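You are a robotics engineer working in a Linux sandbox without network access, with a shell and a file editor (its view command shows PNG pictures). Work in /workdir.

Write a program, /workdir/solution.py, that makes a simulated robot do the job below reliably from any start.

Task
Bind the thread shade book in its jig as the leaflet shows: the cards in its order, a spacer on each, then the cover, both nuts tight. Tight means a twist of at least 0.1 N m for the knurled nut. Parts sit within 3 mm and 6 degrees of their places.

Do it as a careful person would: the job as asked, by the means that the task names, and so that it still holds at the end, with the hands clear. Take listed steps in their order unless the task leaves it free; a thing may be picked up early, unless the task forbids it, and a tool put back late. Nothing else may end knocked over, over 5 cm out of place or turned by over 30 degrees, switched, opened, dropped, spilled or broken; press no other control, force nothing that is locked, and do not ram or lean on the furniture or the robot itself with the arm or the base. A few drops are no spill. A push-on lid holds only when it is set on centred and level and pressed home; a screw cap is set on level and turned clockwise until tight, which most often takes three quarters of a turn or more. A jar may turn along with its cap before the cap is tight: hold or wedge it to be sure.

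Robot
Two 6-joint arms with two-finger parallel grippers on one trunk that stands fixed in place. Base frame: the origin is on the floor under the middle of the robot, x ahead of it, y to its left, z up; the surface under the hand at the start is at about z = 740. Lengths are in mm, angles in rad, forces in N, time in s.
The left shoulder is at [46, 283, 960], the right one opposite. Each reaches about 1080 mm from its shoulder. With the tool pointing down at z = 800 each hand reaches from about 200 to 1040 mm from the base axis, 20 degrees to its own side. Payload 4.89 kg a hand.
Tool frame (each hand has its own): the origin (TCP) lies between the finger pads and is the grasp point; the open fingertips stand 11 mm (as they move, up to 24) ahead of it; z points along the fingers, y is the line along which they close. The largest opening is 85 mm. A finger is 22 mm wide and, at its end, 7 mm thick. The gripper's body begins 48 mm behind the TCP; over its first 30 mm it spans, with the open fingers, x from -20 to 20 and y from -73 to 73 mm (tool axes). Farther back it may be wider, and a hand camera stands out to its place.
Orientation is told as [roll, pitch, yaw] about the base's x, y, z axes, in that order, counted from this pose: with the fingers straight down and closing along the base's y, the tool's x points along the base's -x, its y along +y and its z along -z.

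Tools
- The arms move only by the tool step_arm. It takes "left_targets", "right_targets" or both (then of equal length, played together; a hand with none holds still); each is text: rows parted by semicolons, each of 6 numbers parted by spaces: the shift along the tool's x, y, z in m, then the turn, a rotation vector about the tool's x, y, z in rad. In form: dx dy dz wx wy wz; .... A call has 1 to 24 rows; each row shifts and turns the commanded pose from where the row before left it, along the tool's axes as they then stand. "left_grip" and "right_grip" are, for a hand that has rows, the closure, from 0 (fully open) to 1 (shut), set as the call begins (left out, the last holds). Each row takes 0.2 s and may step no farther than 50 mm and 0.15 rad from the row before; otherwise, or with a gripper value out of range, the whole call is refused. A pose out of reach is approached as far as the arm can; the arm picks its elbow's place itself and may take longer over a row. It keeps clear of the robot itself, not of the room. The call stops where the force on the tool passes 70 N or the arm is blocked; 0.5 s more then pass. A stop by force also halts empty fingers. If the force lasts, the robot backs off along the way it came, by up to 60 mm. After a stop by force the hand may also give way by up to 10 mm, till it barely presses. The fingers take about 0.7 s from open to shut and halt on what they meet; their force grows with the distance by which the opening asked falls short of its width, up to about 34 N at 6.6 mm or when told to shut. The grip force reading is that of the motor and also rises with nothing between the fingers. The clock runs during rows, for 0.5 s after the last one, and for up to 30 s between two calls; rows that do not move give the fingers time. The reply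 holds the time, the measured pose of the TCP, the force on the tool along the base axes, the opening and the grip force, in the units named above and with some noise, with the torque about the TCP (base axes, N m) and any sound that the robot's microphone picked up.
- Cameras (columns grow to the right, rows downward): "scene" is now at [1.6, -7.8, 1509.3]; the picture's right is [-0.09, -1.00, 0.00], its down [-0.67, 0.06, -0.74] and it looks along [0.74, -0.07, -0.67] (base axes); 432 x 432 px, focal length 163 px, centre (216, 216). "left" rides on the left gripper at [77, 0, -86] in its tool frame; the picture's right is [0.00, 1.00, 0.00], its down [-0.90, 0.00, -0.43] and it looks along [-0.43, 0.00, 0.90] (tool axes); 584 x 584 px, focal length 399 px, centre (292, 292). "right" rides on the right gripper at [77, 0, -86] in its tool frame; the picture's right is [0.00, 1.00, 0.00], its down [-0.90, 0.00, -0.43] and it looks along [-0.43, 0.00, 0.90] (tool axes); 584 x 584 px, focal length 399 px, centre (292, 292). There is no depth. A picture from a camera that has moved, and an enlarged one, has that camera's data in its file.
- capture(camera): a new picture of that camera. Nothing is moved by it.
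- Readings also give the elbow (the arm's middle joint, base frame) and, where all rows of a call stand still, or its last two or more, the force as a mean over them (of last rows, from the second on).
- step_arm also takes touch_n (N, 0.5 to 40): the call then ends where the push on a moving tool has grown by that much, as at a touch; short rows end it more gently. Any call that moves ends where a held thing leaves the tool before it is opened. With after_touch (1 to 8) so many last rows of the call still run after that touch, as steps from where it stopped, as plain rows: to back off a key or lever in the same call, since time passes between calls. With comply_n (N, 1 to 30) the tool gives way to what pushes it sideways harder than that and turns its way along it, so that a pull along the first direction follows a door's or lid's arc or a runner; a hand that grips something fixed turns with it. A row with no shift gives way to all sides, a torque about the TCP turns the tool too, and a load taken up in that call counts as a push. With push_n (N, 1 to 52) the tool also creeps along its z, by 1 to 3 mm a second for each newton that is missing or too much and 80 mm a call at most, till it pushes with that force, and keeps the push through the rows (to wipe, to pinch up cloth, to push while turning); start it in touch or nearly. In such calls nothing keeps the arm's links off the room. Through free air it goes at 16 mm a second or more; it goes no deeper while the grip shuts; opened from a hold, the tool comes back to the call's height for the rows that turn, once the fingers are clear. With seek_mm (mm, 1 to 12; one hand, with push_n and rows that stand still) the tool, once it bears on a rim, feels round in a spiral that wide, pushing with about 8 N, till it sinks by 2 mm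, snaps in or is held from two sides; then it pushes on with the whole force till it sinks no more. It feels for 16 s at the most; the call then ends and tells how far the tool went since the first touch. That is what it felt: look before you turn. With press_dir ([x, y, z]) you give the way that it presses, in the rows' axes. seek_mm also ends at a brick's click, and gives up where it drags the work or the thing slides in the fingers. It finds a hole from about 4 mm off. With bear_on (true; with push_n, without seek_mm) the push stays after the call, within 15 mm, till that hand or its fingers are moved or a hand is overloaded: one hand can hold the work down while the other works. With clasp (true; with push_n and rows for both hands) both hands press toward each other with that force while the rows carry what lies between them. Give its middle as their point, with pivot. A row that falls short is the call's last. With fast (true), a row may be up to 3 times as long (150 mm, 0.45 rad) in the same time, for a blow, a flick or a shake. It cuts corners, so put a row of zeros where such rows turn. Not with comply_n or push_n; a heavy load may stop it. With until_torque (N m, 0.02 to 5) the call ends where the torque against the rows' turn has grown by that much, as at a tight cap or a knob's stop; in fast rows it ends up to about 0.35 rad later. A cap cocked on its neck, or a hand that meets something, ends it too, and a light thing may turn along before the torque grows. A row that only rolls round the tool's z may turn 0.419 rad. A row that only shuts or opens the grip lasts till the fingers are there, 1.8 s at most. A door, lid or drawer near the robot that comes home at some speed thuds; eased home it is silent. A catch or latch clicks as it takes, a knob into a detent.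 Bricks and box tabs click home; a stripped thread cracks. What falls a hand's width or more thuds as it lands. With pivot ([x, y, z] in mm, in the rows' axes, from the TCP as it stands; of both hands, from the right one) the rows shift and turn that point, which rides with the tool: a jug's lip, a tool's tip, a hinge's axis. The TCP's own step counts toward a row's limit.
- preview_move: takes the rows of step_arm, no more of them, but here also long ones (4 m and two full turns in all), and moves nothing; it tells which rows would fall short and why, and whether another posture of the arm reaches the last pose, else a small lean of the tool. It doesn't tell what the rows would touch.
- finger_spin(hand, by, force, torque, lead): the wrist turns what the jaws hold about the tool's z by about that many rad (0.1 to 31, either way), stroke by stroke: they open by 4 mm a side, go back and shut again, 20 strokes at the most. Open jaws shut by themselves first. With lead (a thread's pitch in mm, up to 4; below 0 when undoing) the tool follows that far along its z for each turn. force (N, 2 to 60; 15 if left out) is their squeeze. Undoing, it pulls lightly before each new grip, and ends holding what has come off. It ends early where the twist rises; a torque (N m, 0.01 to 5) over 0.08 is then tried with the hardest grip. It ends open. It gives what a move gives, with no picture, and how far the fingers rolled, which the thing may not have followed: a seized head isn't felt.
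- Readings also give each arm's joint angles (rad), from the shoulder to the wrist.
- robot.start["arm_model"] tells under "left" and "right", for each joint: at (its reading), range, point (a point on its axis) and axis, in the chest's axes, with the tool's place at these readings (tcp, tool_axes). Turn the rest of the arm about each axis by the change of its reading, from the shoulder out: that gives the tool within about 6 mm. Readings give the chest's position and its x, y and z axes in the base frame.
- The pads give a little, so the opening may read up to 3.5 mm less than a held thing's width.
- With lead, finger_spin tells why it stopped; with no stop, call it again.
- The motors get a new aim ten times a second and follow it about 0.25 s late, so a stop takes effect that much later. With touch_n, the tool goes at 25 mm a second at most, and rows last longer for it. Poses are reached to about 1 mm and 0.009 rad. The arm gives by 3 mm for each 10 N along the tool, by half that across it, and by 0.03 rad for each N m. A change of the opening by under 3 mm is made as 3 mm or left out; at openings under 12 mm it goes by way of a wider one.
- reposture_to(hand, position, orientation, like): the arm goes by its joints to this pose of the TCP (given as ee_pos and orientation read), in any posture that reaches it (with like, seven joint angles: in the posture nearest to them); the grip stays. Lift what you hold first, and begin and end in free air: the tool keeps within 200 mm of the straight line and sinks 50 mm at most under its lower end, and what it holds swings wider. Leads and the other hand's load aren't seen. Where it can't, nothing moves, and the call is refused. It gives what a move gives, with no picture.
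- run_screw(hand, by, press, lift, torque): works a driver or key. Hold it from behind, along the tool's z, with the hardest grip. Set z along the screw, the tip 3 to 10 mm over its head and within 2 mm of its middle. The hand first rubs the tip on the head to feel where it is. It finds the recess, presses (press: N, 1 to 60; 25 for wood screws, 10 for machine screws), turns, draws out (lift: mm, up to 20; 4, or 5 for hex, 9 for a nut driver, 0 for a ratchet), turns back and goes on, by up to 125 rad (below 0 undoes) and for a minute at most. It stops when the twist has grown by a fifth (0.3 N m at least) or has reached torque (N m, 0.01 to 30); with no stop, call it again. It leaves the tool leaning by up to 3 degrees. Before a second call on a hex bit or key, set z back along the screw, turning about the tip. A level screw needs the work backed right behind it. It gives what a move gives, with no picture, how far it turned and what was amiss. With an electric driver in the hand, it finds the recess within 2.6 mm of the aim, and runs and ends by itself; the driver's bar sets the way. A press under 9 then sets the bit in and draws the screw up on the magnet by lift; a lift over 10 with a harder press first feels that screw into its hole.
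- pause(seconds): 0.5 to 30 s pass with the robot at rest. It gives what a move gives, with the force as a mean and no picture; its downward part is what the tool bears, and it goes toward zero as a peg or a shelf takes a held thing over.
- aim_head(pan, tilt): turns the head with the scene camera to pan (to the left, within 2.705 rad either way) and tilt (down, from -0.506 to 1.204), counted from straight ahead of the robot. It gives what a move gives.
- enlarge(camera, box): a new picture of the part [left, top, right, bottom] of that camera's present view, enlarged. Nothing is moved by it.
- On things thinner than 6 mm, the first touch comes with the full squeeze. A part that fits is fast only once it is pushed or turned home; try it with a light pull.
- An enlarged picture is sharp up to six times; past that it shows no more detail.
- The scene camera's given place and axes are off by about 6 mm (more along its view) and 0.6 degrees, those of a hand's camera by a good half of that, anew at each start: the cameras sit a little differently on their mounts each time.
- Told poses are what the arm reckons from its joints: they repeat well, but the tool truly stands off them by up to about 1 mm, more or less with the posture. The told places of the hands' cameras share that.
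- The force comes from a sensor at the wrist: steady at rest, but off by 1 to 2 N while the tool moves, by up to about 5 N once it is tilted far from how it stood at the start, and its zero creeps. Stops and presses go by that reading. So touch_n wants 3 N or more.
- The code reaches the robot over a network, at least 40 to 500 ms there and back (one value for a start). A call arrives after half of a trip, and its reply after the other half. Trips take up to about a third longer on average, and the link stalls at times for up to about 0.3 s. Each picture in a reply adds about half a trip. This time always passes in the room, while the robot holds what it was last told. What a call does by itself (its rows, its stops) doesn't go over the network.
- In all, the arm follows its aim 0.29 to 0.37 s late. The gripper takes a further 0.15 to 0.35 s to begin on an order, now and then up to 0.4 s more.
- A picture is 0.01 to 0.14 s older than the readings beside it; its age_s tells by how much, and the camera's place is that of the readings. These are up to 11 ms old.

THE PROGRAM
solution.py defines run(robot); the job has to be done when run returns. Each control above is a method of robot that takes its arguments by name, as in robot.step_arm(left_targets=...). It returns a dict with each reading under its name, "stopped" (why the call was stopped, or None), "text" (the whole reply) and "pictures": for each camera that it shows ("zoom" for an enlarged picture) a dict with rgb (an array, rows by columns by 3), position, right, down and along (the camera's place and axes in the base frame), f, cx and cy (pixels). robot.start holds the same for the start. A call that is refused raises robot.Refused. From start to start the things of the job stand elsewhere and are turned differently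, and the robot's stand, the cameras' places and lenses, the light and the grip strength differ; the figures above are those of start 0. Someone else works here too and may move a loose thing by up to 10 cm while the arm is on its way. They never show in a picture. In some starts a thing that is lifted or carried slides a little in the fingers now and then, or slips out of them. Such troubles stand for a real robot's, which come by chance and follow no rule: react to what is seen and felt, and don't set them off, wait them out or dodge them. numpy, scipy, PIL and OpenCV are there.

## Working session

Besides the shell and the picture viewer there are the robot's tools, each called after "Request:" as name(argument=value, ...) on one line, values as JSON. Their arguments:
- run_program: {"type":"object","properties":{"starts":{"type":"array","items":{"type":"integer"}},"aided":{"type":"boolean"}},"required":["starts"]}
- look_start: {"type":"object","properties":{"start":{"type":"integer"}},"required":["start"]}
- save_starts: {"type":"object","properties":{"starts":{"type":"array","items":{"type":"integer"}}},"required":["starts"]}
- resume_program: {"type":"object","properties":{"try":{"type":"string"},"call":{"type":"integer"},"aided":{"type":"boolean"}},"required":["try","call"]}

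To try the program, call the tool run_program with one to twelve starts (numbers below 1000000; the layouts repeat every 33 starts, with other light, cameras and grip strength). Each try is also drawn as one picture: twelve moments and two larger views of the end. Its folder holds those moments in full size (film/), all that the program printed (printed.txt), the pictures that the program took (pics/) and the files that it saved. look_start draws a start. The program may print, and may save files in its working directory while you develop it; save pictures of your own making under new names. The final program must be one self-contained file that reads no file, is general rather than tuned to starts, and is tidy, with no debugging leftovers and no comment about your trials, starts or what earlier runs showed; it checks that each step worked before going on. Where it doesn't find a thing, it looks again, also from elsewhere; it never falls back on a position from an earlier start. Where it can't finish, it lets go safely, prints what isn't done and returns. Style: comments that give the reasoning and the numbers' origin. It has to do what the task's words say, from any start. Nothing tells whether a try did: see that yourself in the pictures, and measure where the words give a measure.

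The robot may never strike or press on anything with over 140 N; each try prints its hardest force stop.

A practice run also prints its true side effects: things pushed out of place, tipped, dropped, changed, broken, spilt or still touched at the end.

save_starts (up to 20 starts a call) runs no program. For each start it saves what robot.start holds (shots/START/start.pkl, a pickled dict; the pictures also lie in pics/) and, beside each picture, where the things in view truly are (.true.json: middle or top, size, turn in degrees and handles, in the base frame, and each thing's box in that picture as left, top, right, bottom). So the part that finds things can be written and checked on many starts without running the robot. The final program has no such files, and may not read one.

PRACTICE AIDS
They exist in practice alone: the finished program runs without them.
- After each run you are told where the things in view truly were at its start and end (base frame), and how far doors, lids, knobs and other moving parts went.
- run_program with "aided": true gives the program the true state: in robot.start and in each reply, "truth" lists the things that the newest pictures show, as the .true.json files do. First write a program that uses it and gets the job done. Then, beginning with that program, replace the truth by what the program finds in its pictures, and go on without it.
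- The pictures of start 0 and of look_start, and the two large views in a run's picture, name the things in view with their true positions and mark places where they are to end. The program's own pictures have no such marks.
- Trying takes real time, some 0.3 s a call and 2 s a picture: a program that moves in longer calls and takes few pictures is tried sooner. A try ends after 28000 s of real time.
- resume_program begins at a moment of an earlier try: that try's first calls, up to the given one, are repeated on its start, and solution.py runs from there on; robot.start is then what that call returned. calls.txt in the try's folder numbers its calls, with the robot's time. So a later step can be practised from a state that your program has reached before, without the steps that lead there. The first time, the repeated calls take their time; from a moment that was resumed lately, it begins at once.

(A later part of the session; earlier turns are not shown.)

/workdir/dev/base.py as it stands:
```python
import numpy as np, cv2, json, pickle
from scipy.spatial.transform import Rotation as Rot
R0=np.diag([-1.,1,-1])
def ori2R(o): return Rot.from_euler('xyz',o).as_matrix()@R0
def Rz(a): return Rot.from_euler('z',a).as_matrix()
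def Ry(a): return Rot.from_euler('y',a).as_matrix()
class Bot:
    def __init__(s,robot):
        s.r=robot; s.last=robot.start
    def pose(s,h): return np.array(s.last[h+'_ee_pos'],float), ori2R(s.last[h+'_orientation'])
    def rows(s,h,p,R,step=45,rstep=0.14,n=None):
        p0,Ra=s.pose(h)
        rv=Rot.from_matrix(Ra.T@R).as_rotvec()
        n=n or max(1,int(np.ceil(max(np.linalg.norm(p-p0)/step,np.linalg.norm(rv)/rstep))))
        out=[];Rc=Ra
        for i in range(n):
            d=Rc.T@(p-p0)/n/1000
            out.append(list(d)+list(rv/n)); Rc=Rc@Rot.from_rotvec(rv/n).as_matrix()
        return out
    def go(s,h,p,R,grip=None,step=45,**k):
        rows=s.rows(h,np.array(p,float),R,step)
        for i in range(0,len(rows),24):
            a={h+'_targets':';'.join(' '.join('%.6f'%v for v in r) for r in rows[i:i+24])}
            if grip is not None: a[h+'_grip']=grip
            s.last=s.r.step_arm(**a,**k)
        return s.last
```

Request:
run_program(starts=[0], aided=true)

```text
start 0: the program ran to its end; ended at 26 s after 24 calls; force stops 0; side effects: none; picture: runs/004_start0/film.png
truly, at the start (base frame, mm): red shade card middle [811.0, -89.0, 761.0], turned -87.0 degrees; spine spacer middle [788.0, -362.0, 760.0], turned -76.0 degrees; yellow shade card middle [987.0, 310.0, 761.0], turned -80.0 degrees; spine spacer middle [836.0, -349.0, 760.0], turned -76.0 degrees; green shade card middle [716.0, -94.0, 761.0], turned -87.0 degrees; spine spacer middle [885.0, -337.0, 760.0], turned -76.0 degrees; blue shade card middle [800.0, 278.0, 761.0], turned -80.0 degrees; spine spacer middle [933.0, -324.0, 760.0], turned -76.0 degrees; purple shade card middle [906.0, -84.0, 761.0], turned -87.0 degrees; spine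 spacer middle [982.0, -312.0, 760.0], turned -76.0 degrees; stitched cover middle [893.0, 294.0, 761.0], turned -80.0 degrees; knurled nut middle [959.0, 461.0, 746.0], turned -82.0 degrees; knurled nut middle [901.0, 171.0, 746.0], turned -98.0 degrees; spacer rest middle [885.0, -337.0, 749.0], turned -76.0 degrees; right card rest middle [811.0, -89.0, 749.0], turned -87.0 degrees; back board middle [811.0, 80.0, 770.0], turned -90.0 degrees
truly, at the end (base frame, mm): red shade card middle [811.0, -89.0, 761.0], turned -87.0 degrees; spine spacer middle [788.0, -362.0, 760.0], turned -76.0 degrees; yellow shade card middle [987.0, 310.0, 761.0], turned -80.0 degrees; spine spacer middle [836.0, -349.0, 760.0], turned -76.0 degrees; green shade card middle [716.0, -94.0, 761.0], turned -87.0 degrees; spine spacer middle [885.0, -337.0, 760.0], turned -76.0 degrees; blue shade card middle [800.0, 278.0, 761.0], turned -80.0 degrees; spine spacer middle [933.0, -324.0, 760.0], turned -76.0 degrees; purple shade card middle [906.0, -84.0, 761.0], turned -87.0 degrees; spine spacer middle [982.0, -312.0, 760.0], turned -76.0 degrees; stitched cover middle [893.0, 294.0, 761.0], turned -80.0 degrees; knurled nut middle [901.0, 171.0, 746.0], turned -98.0 degrees; spacer rest middle [885.0, -337.0, 749.0], turned -76.0 degrees; back board middle [811.0, 80.0, 770.0], turned -90.0 degrees; left card rest middle [893.0, 294.0, 749.0], turned -80.0 degrees; right card rest middle [811.0, -89.0, 749.0], turned -87.0 degrees
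00.0, 278.0, 761.0], 'size': [150.0, 58.0, 5.0], 'yaw': -80.0, 'tilt': 0, 'foot_top_z': [759.0, 764.0]}, {'name': 'spine spacer', 'centre': [933.0, -324.0, 760.0], 'size': [150.0, 17.0, 3.0], 'yaw': -76.0, 'tilt': 0, 'foot_top_z': [759.0, 762.0]}, {'name': 'purple shade card', 'centre': [906.0, -84.0, 761.0], 'size': [150.0, 58.0, 5.0], 'yaw': -87.0, 'tilt': 0, 'foot_top_z': [759.0, 764.0]}, {'name': 'spine spacer', 'centre': [982.0, -312.0, 760.0], 'size': [150.0, 17.0, 3.0], 'yaw': -76.0, 'tilt': 0, 'foot_top_z': [759.0, 762.0]}, {'name': 'stitched cover', 'centre': [893.0, 294.0, 761.0], 'size': [150.0, 58.0, 4.0], 'yaw': -80.0, 'tilt': 0, 'foot_top_z': [759.0, 763.0]}, {'name': 'knurled nut', 'centre': [959.0, 461.0, 746.0], 'size': [17.0, 17.0, 13.0], 'yaw': -82.0, 'tilt': 0, 'foot_top_z': [740.0, 753.0]}, {'name': 'knurled nut', 'centre': [901.0, 171.0, 746.0], 'size': [17.0, 17.0, 13.0], 'yaw': -98.0, 'tilt': 0, 'foot_top_z': [740.0, 753.0]}, {'name': 'spacer rest', 'centre': [885.0, -337.0, 749.0], 'size': [90.0, 260.0, 19.0], 'yaw': -76.0, 'tilt': 0, 'foot_top_z': [740.0, 759.0]}, {'name': 'right card rest', 'centre': [811.0, -89.0, 749.0], 'size': [130.0, 280.0, 19.0], 'yaw': -87.0, 'tilt': 0, 'foot_top_z': [740.0, 759.0]}, {'name': 'back board', 'centre': [811.0, 80.0, 770.0], 'size': [150.0, 58.0, 41.0], 'yaw': -90.0, 'tilt': 0, 'foot_top_z': [749.0, 790.0]}]
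clock: 2.9
left_ee_pos: [699.9, 449.2, 1050.3]
left_orientation: [0.0, -0.002, 0.0]
left_force: [0.3, -0.6, -0.3]
left_wrist_torque: [0.07, 0.05, 0.0]
left_finger_gap: 85.3
left_grasp_force: 0.0
left_joint angles: [-0.257, 0.335, 0.0, 1.412, 1.751, 1.571, -0.257]
left_elbow: [197.1, 449.0, 1360.8]
right_ee_pos: [710.9, -288.2, 1010.0]
right_orientation: [0.0, 0.0, 0.0]
right_force: [-0.1, 0.2, 0.4]
right_wrist_torque: [-0.03, -0.02, -0.01]
right_finger_gap: 85.3
right_grasp_force: 0.0
right_joint angles: [-0.003, 0.414, 0.0, 1.408, 1.822, 1.571, -0.003]
right_elbow: [231.2, -414.0, 1349.1]
left joints allow a turn about the tool's z of: [2.793, -3.316]
chest position: [0.0, -0.1, 959.9]
chest axes: [[1.0, 0.0, 0.0], [0.0, 1.0, 0.0], [0.0, 0.0, 1.0]]
head pan, tilt: [-0.089, 0.735]
dict_keys([])
taken
2.88 times; it has an f, cx and cy of its own
{'position': array([   7.1,    4.9, 1521.5]), 'right': array([ 0.0518, -0.9987,  0.    ]), 'down': array([-0.5647, -0.0293, -0.8248]), 'along': array([ 0.8237,  0.0428, -0.5654]), 'f': 469.2, 'cx': 218.9, 'cy': 190.1, 'age_s': 0.114} (432, 432, 3)
```

```bash
cd /workdir; ls -R runs/004_start0; cat runs/004_start0/calls.txt
```

```text
runs/004_start0:
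calls.txt
film
film.png
pics
printed.txt
solution.py

runs/004_start0/film:
00_0s.png
01_5s.png
02_5s.png
03_6s.png
04_6s.png
05_11s.png
06_11s.png
07_18s.png
08_18s.png
09_23s.png
10_23s.png
11_26s.png

runs/004_start0/pics:
000_left.json
000_left.png
000_right.json
000_right.png
000_scene.json
000_scene.png
005_scene.json
005_scene.png
006_zoom.json
006_zoom.png
007_zoom.json
007_zoom.png
009_left.json
009_left.png
011_left.json
011_left.png
012_zoom.json
012_zoom.png
015_left.json
015_left.png
017_left.json
017_left.png
019_left.json
019_left.png
022_left.json
022_left.png
026_right.json
026_right.png
028_right.json
028_right.png
1 2.9 s step_arm
2 5.1 s step_arm
3 6.3 s aim_head
4 6.4 s capture
5 6.5 s enlarge
6 6.6 s enlarge
7 9.9 s step_arm
8 9.9 s capture
9 11.2 s step_arm
10 11.3 s capture
11 11.4 s enlarge
12 13.1 s step_arm
13 13.1 s capture
14 14.9 s step_arm
15 15.0 s capture
16 16.1 s step_arm
17 16.2 s capture
18 17.6 s step_arm
19 17.7 s capture
20 19.4 s step_arm
21 22.7 s step_arm
22 22.7 s capture
23 25.4 s step_arm
24 25.5 s capture
```

View /workdir/runs/004_start0/film.png

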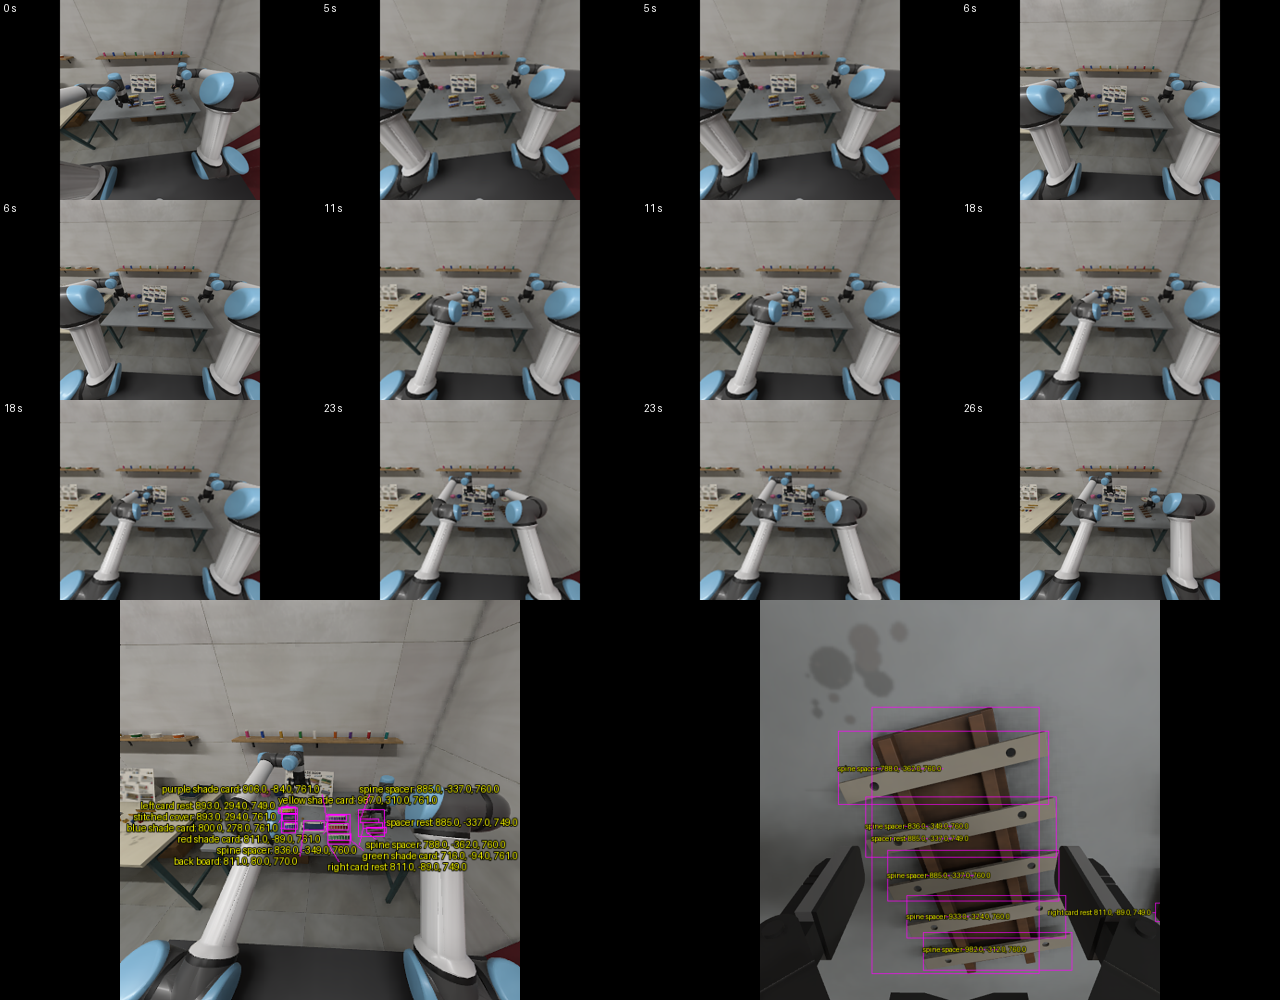

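View /workdir/runs/004_start0/pics/006_zoom.png

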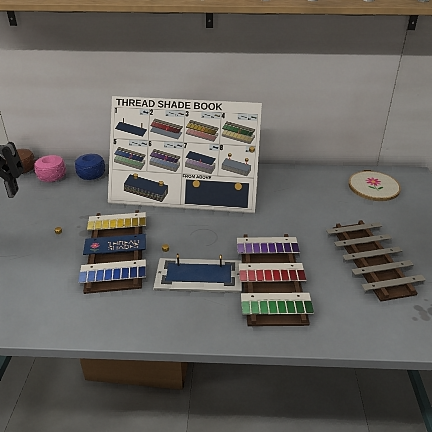

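View /workdir/runs/004_start0/pics/015_left.png

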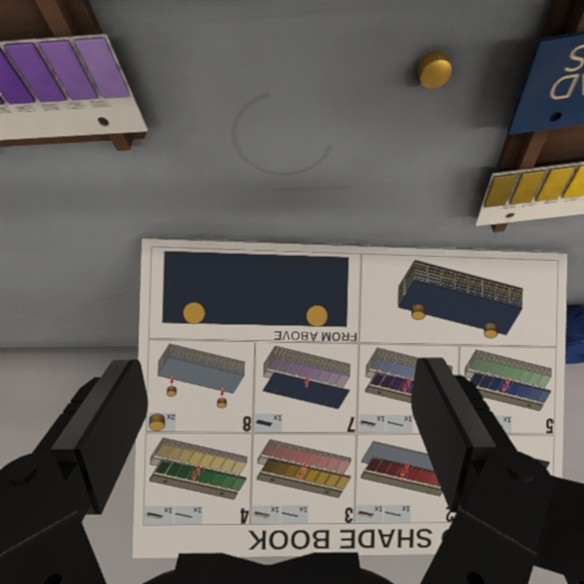

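View /workdir/runs/004_start0/pics/011_left.png

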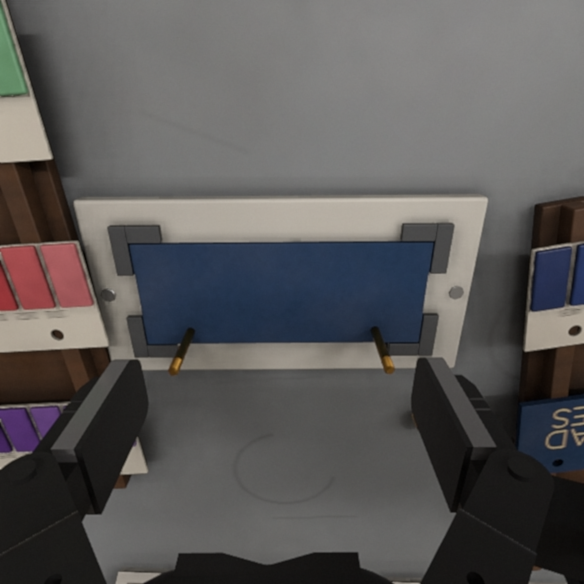

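View /workdir/runs/004_start0/pics/019_left.png

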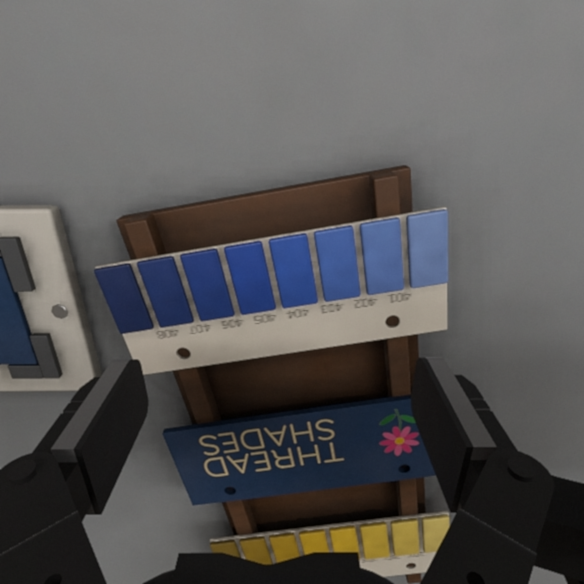

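View /workdir/runs/004_start0/pics/022_left.png

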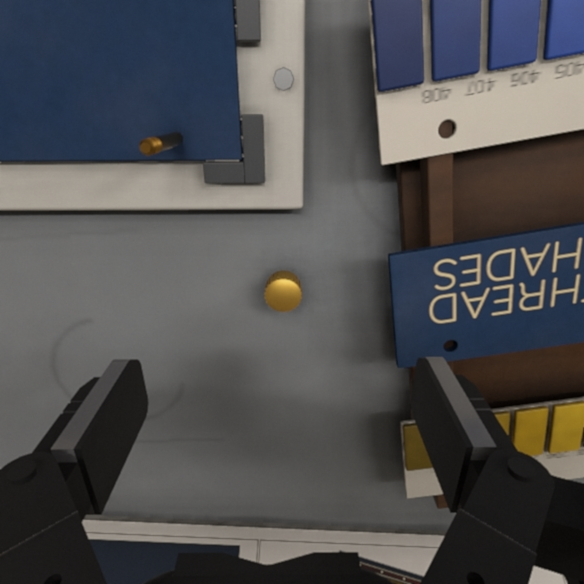

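```bash
cd /workdir; cat dev/base.py > solution.py; cat >> solution.py <<'E'
def run(robot):
    b=Bot(robot)
    r=b.go('left',[600,480,1050],R0)
    r=b.go('right',[600,-480,1050],R0)
    robot.aim_head(pan=0.05,tilt=0.6)
    r=robot.capture(camera='scene')
    f=r['pictures']['scene']['f']; w=0.42*f
    r=robot.enlarge(camera='scene',box=[int(216-w),int(216-w*0.8),int(216+w),int(216+1.2*w)])
    r=robot.enlarge(camera='scene',box=[180,172,252,244])
E
```

```text
(no output)
```

Request:
run_program(starts=[1,2,3,4,5,6,7,8,9,10,11,12])

```text
start 1: the program ran to its end; ended at 6 s after 6 calls; force stops 0; side effects: none; picture: runs/005_start1/film.png
truly, at the start (base frame, mm): red shade card middle [946.0, -183.0, 761.0], turned -84.0 degrees; spine spacer middle [726.0, -429.0, 760.0], turned -79.0 degrees; yellow shade card middle [938.0, 318.0, 761.0], turned -74.0 degrees; spine spacer middle [775.0, -420.0, 760.0], turned -79.0 degrees; green shade card middle [852.0, -193.0, 761.0], turned -84.0 degrees; spine spacer middle [824.0, -411.0, 760.0], turned -79.0 degrees; blue shade card middle [755.0, 266.0, 761.0], turned -74.0 degrees; spine spacer middle [874.0, -401.0, 760.0], turned -79.0 degrees; purple shade card middle [1041.0, -173.0, 761.0], turned -84.0 degrees; spine spacer middle [923.0, -392.0, 760.0], turned -79.0 degrees; stitched cover middle [847.0, 292.0, 761.0], turned -74.0 degrees; knurled nut middle [664.0, 288.0, 746.0], turned 26.0 degrees; knurled nut middle [771.0, 11.0, 746.0], turned -40.0 degrees; spacer rest middle [824.0, -411.0, 749.0], turned -79.0 degrees; back board middle [861.0, 30.0, 770.0], turned -90.0 degrees; left card rest middle [847.0, 292.0, 749.0], turned -74.0 degrees
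truly, at the end (base frame, mm): red shade card middle [946.0, -183.0, 761.0], turned -84.0 degrees; spine spacer middle [726.0, -429.0, 760.0], turned -79.0 degrees; yellow shade card middle [938.0, 318.0, 761.0], turned -74.0 degrees; spine spacer middle [775.0, -420.0, 760.0], turned -79.0 degrees; green shade card middle [852.0, -193.0, 761.0], turned -84.0 degrees; spine spacer middle [824.0, -411.0, 760.0], turned -79.0 degrees; blue shade card middle [755.0, 266.0, 761.0], turned -74.0 degrees; spine spacer middle [874.0, -401.0, 760.0], turned -79.0 degrees; purple shade card middle [1041.0, -173.0, 761.0], turned -84.0 degrees; spine spacer middle [923.0, -392.0, 760.0], turned -79.0 degrees; stitched cover middle [847.0, 292.0, 761.0], turned -74.0 degrees; knurled nut middle [664.0, 288.0, 746.0], turned 26.0 degrees; knurled nut middle [771.0, 11.0, 746.0], turned -40.0 degrees; spacer rest middle [824.0, -411.0, 749.0], turned -79.0 degrees; left card rest middle [847.0, 292.0, 749.0], turned -74.0 degrees

start 2: the program ran to its end; ended at 5 s after 6 calls; force stops 0; side effects: none; picture: runs/005_start2/film.png
truly, at the start (base frame, mm): red shade card middle [869.0, -112.0, 761.0], turned -102.0 degrees; spine spacer middle [718.0, -340.0, 760.0], turned -81.0 degrees; yellow shade card middle [982.0, 321.0, 761.0], turned -76.0 degrees; spine spacer middle [767.0, -331.0, 760.0], turned -81.0 degrees; green shade card middle [776.0, -92.0, 761.0], turned -102.0 degrees; spine spacer middle [816.0, -323.0, 760.0], turned -81.0 degrees; blue shade card middle [797.0, 275.0, 761.0], turned -76.0 degrees; spine spacer middle [866.0, -315.0, 760.0], turned -81.0 degrees; purple shade card middle [962.0, -131.0, 761.0],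 turned -102.0 degrees; spine spacer middle [915.0, -307.0, 760.0], turned -81.0 degrees; stitched cover middle [890.0, 298.0, 761.0], turned -76.0 degrees; knurled nut middle [861.0, 432.0, 746.0], turned -20.0 degrees; knurled nut middle [718.0, 520.0, 746.0], turned -175.0 degrees; spacer rest middle [816.0, -323.0, 749.0], turned -81.0 degrees
truly, at the end (base frame, mm): red shade card middle [869.0, -112.0, 761.0], turned -102.0 degrees; spine spacer middle [718.0, -340.0, 760.0], turned -81.0 degrees; yellow shade card middle [982.0, 321.0, 761.0], turned -76.0 degrees; spine spacer middle [767.0, -331.0, 760.0], turned -81.0 degrees; green shade card middle [776.0, -92.0, 761.0], turned -102.0 degrees; spine spacer middle [816.0, -323.0, 760.0], turned -81.0 degrees; blue shade card middle [797.0, 275.0, 761.0], turned -76.0 degrees; spine spacer middle [866.0, -315.0, 760.0], turned -81.0 degrees; purple shade card middle [962.0, -131.0, 761.0], turned -102.0 degrees; spine spacer middle [915.0, -307.0, 760.0], turned -81.0 degrees; stitched cover middle [890.0, 298.0, 761.0], turned -76.0 degrees; knurled nut middle [861.0, 432.0, 746.0], turned -20.0 degrees; knurled nut middle [718.0, 520.0, 746.0], turned -175.0 degrees; spacer rest middle [816.0, -323.0, 749.0], turned -81.0 degrees

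start 3: the program ran to its end; ended at 5 s after 6 calls; force stops 0; side effects: none; picture: runs/005_start3/film.png
truly, at the start (base frame, mm): red shade card middle [866.0, -52.0, 761.0], turned -85.0 degrees; spine spacer middle [844.0, -265.0, 760.0], turned -90.0 degrees; yellow shade card middle [859.0, 331.0, 761.0], turned -94.0 degrees; spine spacer middle [894.0, -265.0, 760.0], turned -90.0 degrees; green shade card middle [771.0, -60.0, 761.0], turned -85.0 degrees; spine spacer middle [944.0, -264.0, 760.0], turned -90.0 degrees; blue shade card middle [669.0, 345.0, 761.0], turned -94.0 degrees; spine spacer middle [994.0, -264.0, 760.0], turned -90.0 degrees; purple shade card middle [960.0, -44.0, 761.0], turned -85.0 degrees; spine spacer middle [1044.0, -264.0, 760.0], turned -90.0 degrees; stitched cover middle [764.0, 338.0, 761.0], turned -94.0 degrees; knurled nut middle [942.0, 333.0, 746.0], turned -65.0 degrees; left card rest middle [764.0, 338.0, 749.0], turned -94.0 degrees; right card rest middle [866.0, -52.0, 749.0], turned -85.0 degrees; back board middle [811.0, 130.0, 770.0], turned -90.0 degrees
truly, at the end (base frame, mm): red shade card middle [866.0, -52.0, 761.0], turned -85.0 degrees; spine spacer middle [844.0, -265.0, 760.0], turned -90.0 degrees; yellow shade card middle [859.0, 331.0, 761.0], turned -94.0 degrees; spine spacer middle [894.0, -265.0, 760.0], turned -90.0 degrees; green shade card middle [771.0, -60.0, 761.0], turned -85.0 degrees; spine spacer middle [944.0, -264.0, 760.0], turned -90.0 degrees; blue shade card middle [669.0, 345.0, 761.0], turned -94.0 degrees; spine spacer middle [994.0, -264.0, 760.0], turned -90.0 degrees; purple shade card middle [960.0, -44.0, 761.0], turned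 -85.0 degrees; spine spacer middle [1044.0, -264.0, 760.0], turned -90.0 degrees; stitched cover middle [764.0, 338.0, 761.0], turned -94.0 degrees; knurled nut middle [942.0, 333.0, 746.0], turned -65.0 degrees; left card rest middle [764.0, 338.0, 749.0], turned -94.0 degrees

start 4: the program ran to its end; ended at 6 s after 6 calls; force stops 0; side effects: none; picture: runs/005_start4/film.png
truly, at the start (base frame, mm): red shade card middle [809.0, -18.0, 761.0], turned -92.0 degrees; spine spacer middle [662.0, -252.0, 760.0], turned -78.0 degrees; yellow shade card middle [948.0, 378.0, 761.0], turned -85.0 degrees; spine spacer middle [711.0, -241.0, 760.0], turned -78.0 degrees; green shade card middle [715.0, -14.0, 761.0], turned -92.0 degrees; spine spacer middle [760.0, -230.0, 760.0], turned -78.0 degrees; blue shade card middle [759.0, 361.0, 761.0], turned -85.0 degrees; spine spacer middle [809.0, -220.0, 760.0], turned -78.0 degrees; purple shade card middle [904.0, -22.0, 761.0], turned -92.0 degrees; spine spacer middle [857.0, -209.0, 760.0], turned -78.0 degrees; stitched cover middle [853.0, 370.0, 761.0], turned -85.0 degrees; knurled nut middle [781.0, 503.0, 746.0], turned -166.0 degrees; knurled nut middle [674.0, 549.0, 746.0], turned 12.0 degrees; spacer rest middle [760.0, -230.0, 749.0], turned -78.0 degrees; left card rest middle [853.0, 370.0, 749.0], turned -85.0 degrees; right card rest middle [809.0, -18.0, 749.0], turned -92.0 degrees
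truly, at the end (base frame, mm): red shade card middle [809.0, -18.0, 761.0], turned -92.0 degrees; spine spacer middle [662.0, -252.0, 760.0], turned -78.0 degrees; yellow shade card middle [948.0, 378.0, 761.0], turned -85.0 degrees; spine spacer middle [711.0, -241.0, 760.0], turned -78.0 degrees; green shade card middle [715.0, -14.0, 761.0], turned -92.0 degrees; spine spacer middle [760.0, -230.0, 760.0], turned -78.0 degrees; blue shade card middle [759.0, 361.0, 761.0], turned -85.0 degrees; spine spacer middle [809.0, -220.0, 760.0], turned -78.0 degrees; purple shade card middle [904.0, -22.0, 761.0], turned -92.0 degrees; spine spacer middle [857.0, -209.0, 760.0], turned -78.0 degrees; stitched cover middle [853.0, 370.0, 761.0], turned -85.0 degrees; knurled nut middle [781.0, 503.0, 746.0], turned -166.0 degrees; knurled nut middle [674.0, 549.0, 746.0], turned 12.0 degrees; left card rest middle [853.0, 370.0, 749.0], turned -85.0 degrees; spacer rest middle [760.0, -230.0, 749.0], turned -78.0 degrees

start 5: the program ran to its end; ended at 6 s after 6 calls; force stops 0; side effects: none; picture: runs/005_start5/film.png
truly, at the start (base frame, mm): red shade card middle [865.0, -99.0, 761.0], turned -80.0 degrees; spine spacer middle [714.0, -322.0, 760.0], turned -78.0 degrees; yellow shade card middle [952.0, 352.0, 761.0], turned -80.0 degrees; spine spacer middle [763.0, -312.0, 760.0], turned -78.0 degrees; green shade card middle [772.0, -115.0, 761.0], turned -80.0 degrees; spine spacer middle [811.0, -301.0, 760.0], turned -78.0 degrees; blue shade card middle [765.0, 318.0, 761.0], turned -80.0 degrees; spine spacer middle [860.0, -290.0, 760.0], turned -78.0 degrees; purple shade card middle [959.0, -83.0, 761.0], turned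 -80.0 degrees; spine spacer middle [909.0, -279.0, 760.0], turned -78.0 degrees; stitched cover middle [858.0, 335.0, 761.0], turned -80.0 degrees; knurled nut middle [792.0, 190.0, 746.0], turned 156.0 degrees; knurled nut middle [769.0, 458.0, 746.0], turned -102.0 degrees; left card rest middle [858.0, 335.0, 749.0], turned -80.0 degrees; back board middle [811.0, 80.0, 770.0], turned -90.0 degrees; spacer rest middle [811.0, -301.0, 749.0], turned -78.0 degrees
truly, at the end (base frame, mm): red shade card middle [865.0, -99.0, 761.0], turned -80.0 degrees; spine spacer middle [714.0, -322.0, 760.0], turned -78.0 degrees; yellow shade card middle [952.0, 352.0, 761.0], turned -80.0 degrees; spine spacer middle [763.0, -312.0, 760.0], turned -78.0 degrees; green shade card middle [772.0, -115.0, 761.0], turned -80.0 degrees; spine spacer middle [811.0, -301.0, 760.0], turned -78.0 degrees; blue shade card middle [765.0, 318.0, 761.0], turned -80.0 degrees; spine spacer middle [860.0, -290.0, 760.0], turned -78.0 degrees; purple shade card middle [959.0, -83.0, 761.0], turned -80.0 degrees; spine spacer middle [909.0, -279.0, 760.0], turned -78.0 degrees; stitched cover middle [858.0, 335.0, 761.0], turned -80.0 degrees; knurled nut middle [792.0, 190.0, 746.0], turned 156.0 degrees; knurled nut middle [769.0, 458.0, 746.0], turned -102.0 degrees; spacer rest middle [811.0, -301.0, 749.0], turned -78.0 degrees; left card rest middle [858.0, 335.0, 749.0], turned -80.0 degrees

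start 6: the program ran to its end; ended at 5 s after 6 calls; force stops 0; side effects: none; picture: runs/005_start6/film.png
truly, at the start (base frame, mm): red shade card middle [849.0, -102.0, 761.0], turned -88.0 degrees; spine spacer middle [683.0, -350.0, 760.0], turned -76.0 degrees; yellow shade card middle [938.0, 325.0, 761.0], turned -93.0 degrees; spine spacer middle [731.0, -338.0, 760.0], turned -76.0 degrees; green shade card middle [754.0, -104.0, 761.0], turned -88.0 degrees; spine spacer middle [780.0, -327.0, 760.0], turned -76.0 degrees; blue shade card middle [748.0, 336.0, 761.0], turned -93.0 degrees; spine spacer middle [828.0, -315.0, 760.0], turned -76.0 degrees; purple shade card middle [944.0, -99.0, 761.0], turned -88.0 degrees; spine spacer middle [877.0, -303.0, 760.0], turned -76.0 degrees; stitched cover middle [843.0, 330.0, 761.0], turned -93.0 degrees; knurled nut middle [740.0, 213.0, 746.0], turned -93.0 degrees; spacer rest middle [780.0, -327.0, 749.0], turned -76.0 degrees; left card rest middle [843.0, 330.0, 749.0], turned -93.0 degrees; back board middle [811.0, 80.0, 770.0], turned -90.0 degrees; right card rest middle [849.0, -102.0, 749.0], turned -88.0 degrees
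truly, at the end (base frame, mm): red shade card middle [849.0, -102.0, 761.0], turned -88.0 degrees; spine spacer middle [683.0, -350.0, 760.0], turned -76.0 degrees; yellow shade card middle [938.0, 325.0, 761.0], turned -93.0 degrees; spine spacer middle [731.0, -338.0, 760.0], turned -76.0 degrees; green shade card middle [754.0, -104.0, 761.0], turned -88.0 degrees; spine spacer middle [780.0, -327.0, 760.0], turned -76.0 degrees; blue shade card middle [748.0, 336.0, 761.0], turned -93.0 degrees; spine spacer middle [828.0, -315.0, 760.0], turned -76.0 degrees; purple shade card middle [944.0, -99.0, 761.0], turned -88.0 degrees; spine spacer middle [877.0, -303.0, 760.0], turned -76.0 degrees; stitched cover middle [843.0, 330.0, 761.0], turned -93.0 degrees; knurled nut middle [892.0, 88.0, 746.0], turned -180.0 degrees; knurled nut middle [740.0, 213.0, 746.0], turned -93.0 degrees; spacer rest middle [780.0, -327.0, 749.0], turned -76.0 degrees; left card rest middle [843.0, 330.0, 749.0], turned -93.0 degrees

start 7: the program ran to its end; ended at 6 s after 6 calls; force stops 0; side effects: none; picture: runs/005_start7/film.png
truly, at the start (base frame, mm): red shade card middle [908.0, -220.0, 761.0], turned -91.0 degrees; spine spacer middle [858.0, -479.0, 760.0], turned -61.0 degrees; yellow shade card middle [918.0, 171.0, 761.0], turned -87.0 degrees; spine spacer middle [902.0, -454.0, 760.0], turned -61.0 degrees; green shade card middle [813.0, -219.0, 761.0], turned -91.0 degrees; spine spacer middle [946.0, -430.0, 760.0], turned -61.0 degrees; blue shade card middle [728.0, 161.0, 761.0], turned -87.0 degrees; spine spacer middle [990.0, -406.0, 760.0], turned -61.0 degrees; purple shade card middle [1003.0, -221.0, 761.0],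 turned -91.0 degrees; spine spacer middle [1034.0, -382.0, 760.0], turned -61.0 degrees; stitched cover middle [823.0, 166.0, 761.0], turned -87.0 degrees; knurled nut middle [756.0, 310.0, 746.0], turned -58.0 degrees; left card rest middle [823.0, 166.0, 749.0], turned -87.0 degrees; back board middle [811.0, -20.0, 770.0], turned -90.0 degrees
truly, at the end (base frame, mm): red shade card middle [908.0, -220.0, 761.0], turned -91.0 degrees; spine spacer middle [858.0, -479.0, 760.0], turned -61.0 degrees; yellow shade card middle [918.0, 171.0, 761.0], turned -87.0 degrees; spine spacer middle [902.0, -454.0, 760.0], turned -61.0 degrees; green shade card middle [813.0, -219.0, 761.0], turned -91.0 degrees; spine spacer middle [946.0, -430.0, 760.0], turned -61.0 degrees; blue shade card middle [728.0, 161.0, 761.0], turned -87.0 degrees; spine spacer middle [990.0, -406.0, 760.0], turned -61.0 degrees; purple shade card middle [1003.0, -221.0, 761.0], turned -91.0 degrees; spine spacer middle [1034.0, -382.0, 760.0], turned -61.0 degrees; stitched cover middle [823.0, 166.0, 761.0], turned -87.0 degrees; knurled nut middle [756.0, 310.0, 746.0], turned -58.0 degrees

start 8: the program ran to its end; ended at 5 s after 6 calls; force stops 0; side effects: none; picture: runs/005_start8/film.png
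truly, at the start (base frame, mm): red shade card middle [822.0, -73.0, 761.0], turned -99.0 degrees; spine spacer middle [751.0, -294.0, 760.0], turned -89.0 degrees; yellow shade card middle [1011.0, 309.0, 761.0], turned -95.0 degrees; spine spacer middle [801.0, -293.0, 760.0], turned -89.0 degrees; green shade card middle [728.0, -58.0, 761.0], turned -99.0 degrees; spine spacer middle [851.0, -292.0, 760.0], turned -89.0 degrees; blue shade card middle [821.0, 324.0, 761.0], turned -95.0 degrees; spine spacer middle [901.0, -291.0, 760.0], turned -89.0 degrees; purple shade card middle [916.0, -87.0, 761.0], turned -99.0 degrees; spine spacer middle [951.0, -290.0, 760.0], turned -89.0 degrees; stitched cover middle [916.0, 317.0, 761.0], turned -95.0 degrees; knurled nut middle [967.0, 573.0, 746.0], turned 132.0 degrees; knurled nut middle [861.0, 507.0, 746.0], turned 171.0 degrees; spacer rest middle [851.0, -292.0, 749.0], turned -89.0 degrees; right card rest middle [822.0, -73.0, 749.0], turned -99.0 degrees; back board middle [861.0, 130.0, 770.0], turned -90.0 degrees
truly, at the end (base frame, mm): red shade card middle [822.0, -73.0, 761.0], turned -99.0 degrees; spine spacer middle [751.0, -294.0, 760.0], turned -89.0 degrees; yellow shade card middle [1011.0, 309.0, 761.0], turned -95.0 degrees; spine spacer middle [801.0, -293.0, 760.0], turned -89.0 degrees; green shade card middle [728.0, -58.0, 761.0], turned -99.0 degrees; spine spacer middle [851.0, -292.0, 760.0], turned -89.0 degrees; blue shade card middle [821.0, 324.0, 761.0], turned -95.0 degrees; spine spacer middle [901.0, -291.0, 760.0], turned -89.0 degrees; purple shade card middle [916.0, -87.0, 761.0], turned -99.0 degrees; spine spacer middle [951.0, -290.0, 760.0], turned -89.0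 degrees; stitched cover middle [916.0, 317.0, 761.0], turned -95.0 degrees; knurled nut middle [967.0, 573.0, 746.0], turned 132.0 degrees; knurled nut middle [861.0, 507.0, 746.0], turned 171.0 degrees; spacer rest middle [851.0, -292.0, 749.0], turned -89.0 degrees

start 9: the program ran to its end; ended at 6 s after 6 calls; force stops 0; side effects: none; picture: runs/005_start9/film.png
truly, at the start (base frame, mm): red shade card middle [866.0, -94.0, 761.0], turned -83.0 degrees; spine spacer middle [704.0, -415.0, 760.0], turned -60.0 degrees; yellow shade card middle [864.0, 316.0, 761.0], turned -91.0 degrees; spine spacer middle [748.0, -390.0, 760.0], turned -60.0 degrees; green shade card middle [772.0, -105.0, 761.0], turned -83.0 degrees; spine spacer middle [791.0, -364.0, 760.0], turned -60.0 degrees; blue shade card middle [674.0, 320.0, 761.0], turned -91.0 degrees; spine spacer middle [834.0, -339.0, 760.0], turned -60.0 degrees; purple shade card middle [960.0, -83.0, 761.0], turned -83.0 degrees; spine spacer middle [877.0, -314.0, 760.0], turned -60.0 degrees; stitched cover middle [769.0, 318.0, 761.0], turned -91.0 degrees; knurled nut middle [676.0, 168.0, 746.0], turned -72.0 degrees; knurled nut middle [819.0, 429.0, 746.0], turned -26.0 degrees; spacer rest middle [791.0, -364.0, 749.0], turned -60.0 degrees; right card rest middle [866.0, -94.0, 749.0], turned -83.0 degrees; left card rest middle [769.0, 318.0, 749.0], turned -91.0 degrees
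truly, at the end (base frame, mm): red shade card middle [866.0, -94.0, 761.0], turned -83.0 degrees; spine spacer middle [704.0, -415.0, 760.0], turned -60.0 degrees; yellow shade card middle [864.0, 316.0, 761.0], turned -91.0 degrees; spine spacer middle [748.0, -390.0, 760.0], turned -60.0 degrees; green shade card middle [772.0, -105.0, 761.0], turned -83.0 degrees; spine spacer middle [791.0, -364.0, 760.0], turned -60.0 degrees; blue shade card middle [674.0, 320.0, 761.0], turned -91.0 degrees; spine spacer middle [834.0, -339.0, 760.0], turned -60.0 degrees; purple shade card middle [960.0, -83.0, 761.0], turned -83.0 degrees; spine spacer middle [877.0, -314.0, 760.0], turned -60.0 degrees; stitched cover middle [769.0, 318.0, 761.0], turned -91.0 degrees; knurled nut middle [676.0, 168.0, 746.0], turned -72.0 degrees; knurled nut middle [819.0, 429.0, 746.0], turned -26.0 degrees; spacer rest middle [791.0, -364.0, 749.0], turned -60.0 degrees; left card rest middle [769.0, 318.0, 749.0], turned -91.0 degrees

start 10: the program ran to its end; ended at 6 s after 6 calls; force stops 0; side effects: none; picture: runs/005_start10/film.png
truly, at the start (base frame, mm): red shade card middle [766.0, -175.0, 761.0], turned -83.0 degrees; spine spacer middle [681.0, -371.0, 760.0], turned -109.0 degrees; yellow shade card middle [871.0, 216.0, 761.0], turned -95.0 degrees; spine spacer middle [728.0, -387.0, 760.0], turned -109.0 degrees; green shade card middle [671.0, -187.0, 761.0], turned -83.0 degrees; spine spacer middle [775.0, -403.0, 760.0], turned -109.0 degrees; blue shade card middle [682.0, 231.0, 761.0], turned -95.0 degrees; spine spacer middle [823.0, -419.0, 760.0], turned -109.0 degrees; purple shade card middle [860.0, -164.0, 761.0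], turned -83.0 degrees; spine spacer middle [870.0, -435.0, 760.0], turned -109.0 degrees; stitched cover middle [776.0, 223.0, 761.0], turned -95.0 degrees; right card rest middle [766.0, -175.0, 749.0], turned -83.0 degrees; spacer rest middle [775.0, -403.0, 749.0], turned -109.0 degrees; left card rest middle [776.0, 223.0, 749.0], turned -95.0 degrees; back board middle [811.0, 30.0, 770.0], turned -90.0 degrees
truly, at the end (base frame, mm): red shade card middle [766.0, -175.0, 761.0], turned -83.0 degrees; spine spacer middle [681.0, -371.0, 760.0], turned -109.0 degrees; yellow shade card middle [871.0, 216.0, 761.0], turned -95.0 degrees; spine spacer middle [728.0, -387.0, 760.0], turned -109.0 degrees; green shade card middle [671.0, -187.0, 761.0], turned -83.0 degrees; spine spacer middle [775.0, -403.0, 760.0], turned -109.0 degrees; blue shade card middle [682.0, 231.0, 761.0], turned -95.0 degrees; spine spacer middle [823.0, -419.0, 760.0], turned -109.0 degrees; purple shade card middle [860.0, -164.0, 761.0], turned -83.0 degrees; spine spacer middle [870.0, -435.0, 760.0], turned -109.0 degrees; stitched cover middle [776.0, 223.0, 761.0], turned -95.0 degrees; spacer rest middle [775.0, -403.0, 749.0], turned -109.0 degrees; left card rest middle [776.0, 223.0, 749.0], turned -95.0 degrees

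start 11: the program ran to its end; ended at 8 s after 6 calls; force stops 0; side effects: none; picture: runs/005_start11/film.png
truly, at the start (base frame, mm): red shade card middle [901.0, -37.0, 761.0], turned -93.0 degrees; spine spacer middle [803.0, -259.0, 760.0], turned -86.0 degrees; yellow shade card middle [965.0, 374.0, 761.0], turned -85.0 degrees; spine spacer middle [853.0, -256.0, 760.0], turned -86.0 degrees; green shade card middle [806.0, -33.0, 761.0], turned -93.0 degrees; spine spacer middle [903.0, -253.0, 760.0], turned -86.0 degrees; blue shade card middle [776.0, 357.0, 761.0], turned -85.0 degrees; spine spacer middle [953.0, -250.0, 760.0], turned -86.0 degrees; purple shade card middle [996.0, -42.0, 761.0], turned -93.0 degrees; spine spacer middle [1003.0, -246.0, 760.0], turned -86.0 degrees; stitched cover middle [870.0, 365.0, 761.0], turned -85.0 degrees; knurled nut middle [805.0, 524.0, 746.0], turned 116.0 degrees; back board middle [811.0, 180.0, 770.0], turned -90.0 degrees; spacer rest middle [903.0, -253.0, 749.0], turned -86.0 degrees; left card rest middle [870.0, 365.0, 749.0], turned -85.0 degrees; right card rest middle [901.0, -37.0, 749.0], turned -93.0 degrees
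truly, at the end (base frame, mm): red shade card middle [901.0, -37.0, 761.0], turned -93.0 degrees; spine spacer middle [803.0, -259.0, 760.0], turned -86.0 degrees; yellow shade card middle [965.0, 374.0, 761.0], turned -85.0 degrees; spine spacer middle [853.0, -256.0, 760.0], turned -86.0 degrees; green shade card middle [806.0, -33.0, 761.0], turned -93.0 degrees; spine spacer middle [903.0, -253.0, 760.0], turned -86.0 degrees; blue shade card middle [776.0, 357.0, 761.0], turned -85.0 degrees; spine spacer middle [953.0, -250.0, 760.0], turned -86.0 degrees; purple shade card middle [996.0, -42.0, 761.0], turned -93.0 degrees; spine spacer middle [1003.0, -246.0, 760.0], turned -86.0 degrees; stitched cover middle [870.0, 365.0, 761.0], turned -85.0 degrees; knurled nut middle [805.0, 524.0, 746.0], turned 116.0 degrees; left card rest middle [870.0, 365.0, 749.0], turned -85.0 degrees

start 12: the program ran to its end; ended at 7 s after 6 calls; force stops 0; side effects: none; picture: runs/005_start12/film.png
truly, at the start (base frame, mm): red shade card middle [771.0, -93.0, 761.0], turned -94.0 degrees; spine spacer middle [647.0, -366.0, 760.0], turned -84.0 degrees; yellow shade card middle [949.0, 332.0, 761.0], turned -91.0 degrees; spine spacer middle [697.0, -361.0, 760.0], turned -84.0 degrees; green shade card middle [676.0, -86.0, 761.0], turned -94.0 degrees; spine spacer middle [747.0, -356.0, 760.0], turned -84.0 degrees; blue shade card middle [759.0, 336.0, 761.0], turned -91.0 degrees; spine spacer middle [796.0, -351.0, 760.0], turned -84.0 degrees; purple shade card middle [865.0, -99.0, 761.0], turned -94.0 degrees; spine spacer middle [846.0, -346.0, 760.0], turned -84.0 degrees; stitched cover middle [854.0, 334.0, 761.0],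 turned -91.0 degrees; knurled nut middle [778.0, 474.0, 746.0], turned 92.0 degrees; knurled nut middle [686.0, 173.0, 746.0], turned 155.0 degrees; spacer rest middle [747.0, -356.0, 749.0], turned -84.0 degrees; right card rest middle [771.0, -93.0, 749.0], turned -94.0 degrees
truly, at the end (base frame, mm): red shade card middle [771.0, -93.0, 761.0], turned -94.0 degrees; spine spacer middle [647.0, -366.0, 760.0], turned -84.0 degrees; yellow shade card middle [949.0, 332.0, 761.0], turned -91.0 degrees; spine spacer middle [697.0, -361.0, 760.0], turned -84.0 degrees; green shade card middle [676.0, -86.0, 761.0], turned -94.0 degrees; spine spacer middle [747.0, -356.0, 760.0], turned -84.0 degrees; blue shade card middle [759.0, 336.0, 761.0], turned -91.0 degrees; spine spacer middle [796.0, -351.0, 760.0], turned -84.0 degrees; purple shade card middle [865.0, -99.0, 761.0], turned -94.0 degrees; spine spacer middle [846.0, -346.0, 760.0], turned -84.0 degrees; stitched cover middle [854.0, 334.0, 761.0], turned -91.0 degrees; knurled nut middle [778.0, 474.0, 746.0], turned 92.0 degrees; knurled nut middle [686.0, 173.0, 746.0], turned 155.0 degrees; spacer rest middle [747.0, -356.0, 749.0], turned -84.0 degrees; left card rest middle [854.0, 334.0, 749.0], turned -91.0 degrees
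```

```bash
cd /workdir; cat > dev/mont.py <<'E'
import sys,cv2,numpy as np
def mont(files,out,cols,size=None,rot=False):
    ims=[cv2.imread(f) if isinstance(f,str) else f for f in files]
    if size: ims=[cv2.resize(i,(size,int(size*i.shape[0]/i.shape[1])),interpolation=cv2.INTER_AREA if i.shape[1]>size else cv2.INTER_CUBIC) for i in ims]
    if rot: ims=[i[::-1,::-1] for i in ims]
    h=max(i.shape[0] for i in ims); w=max(i.shape[1] for i in ims)
    rows=(len(ims)+cols-1)//cols
    M=np.zeros((rows*h,cols*w,3),np.uint8)
    for k,i in enumerate(ims): M[k//cols*h:k//cols*h+i.shape[0],k%cols*w:k%cols*w+i.shape[1]]=i
    cv2.imwrite(out,M)
if __name__=='__main__':
    mont(sys.argv[4:],sys.argv[1],int(sys.argv[2]),int(sys.argv[3]) or None)
E
ls runs/005_start1/pics; python3 dev/mont.py /tmp/m.png 4 0 $(for s in 1 2 3 4 5 6 7 8 9 10 11 12; do ls runs/005_start$s/pics/*zoom.png | head -1; done)
```

```text
000_left.json
000_left.png
000_right.json
000_right.png
000_scene.json
000_scene.png
005_scene.json
005_scene.png
006_zoom.json
006_zoom.png
007_zoom.json
007_zoom.png
```

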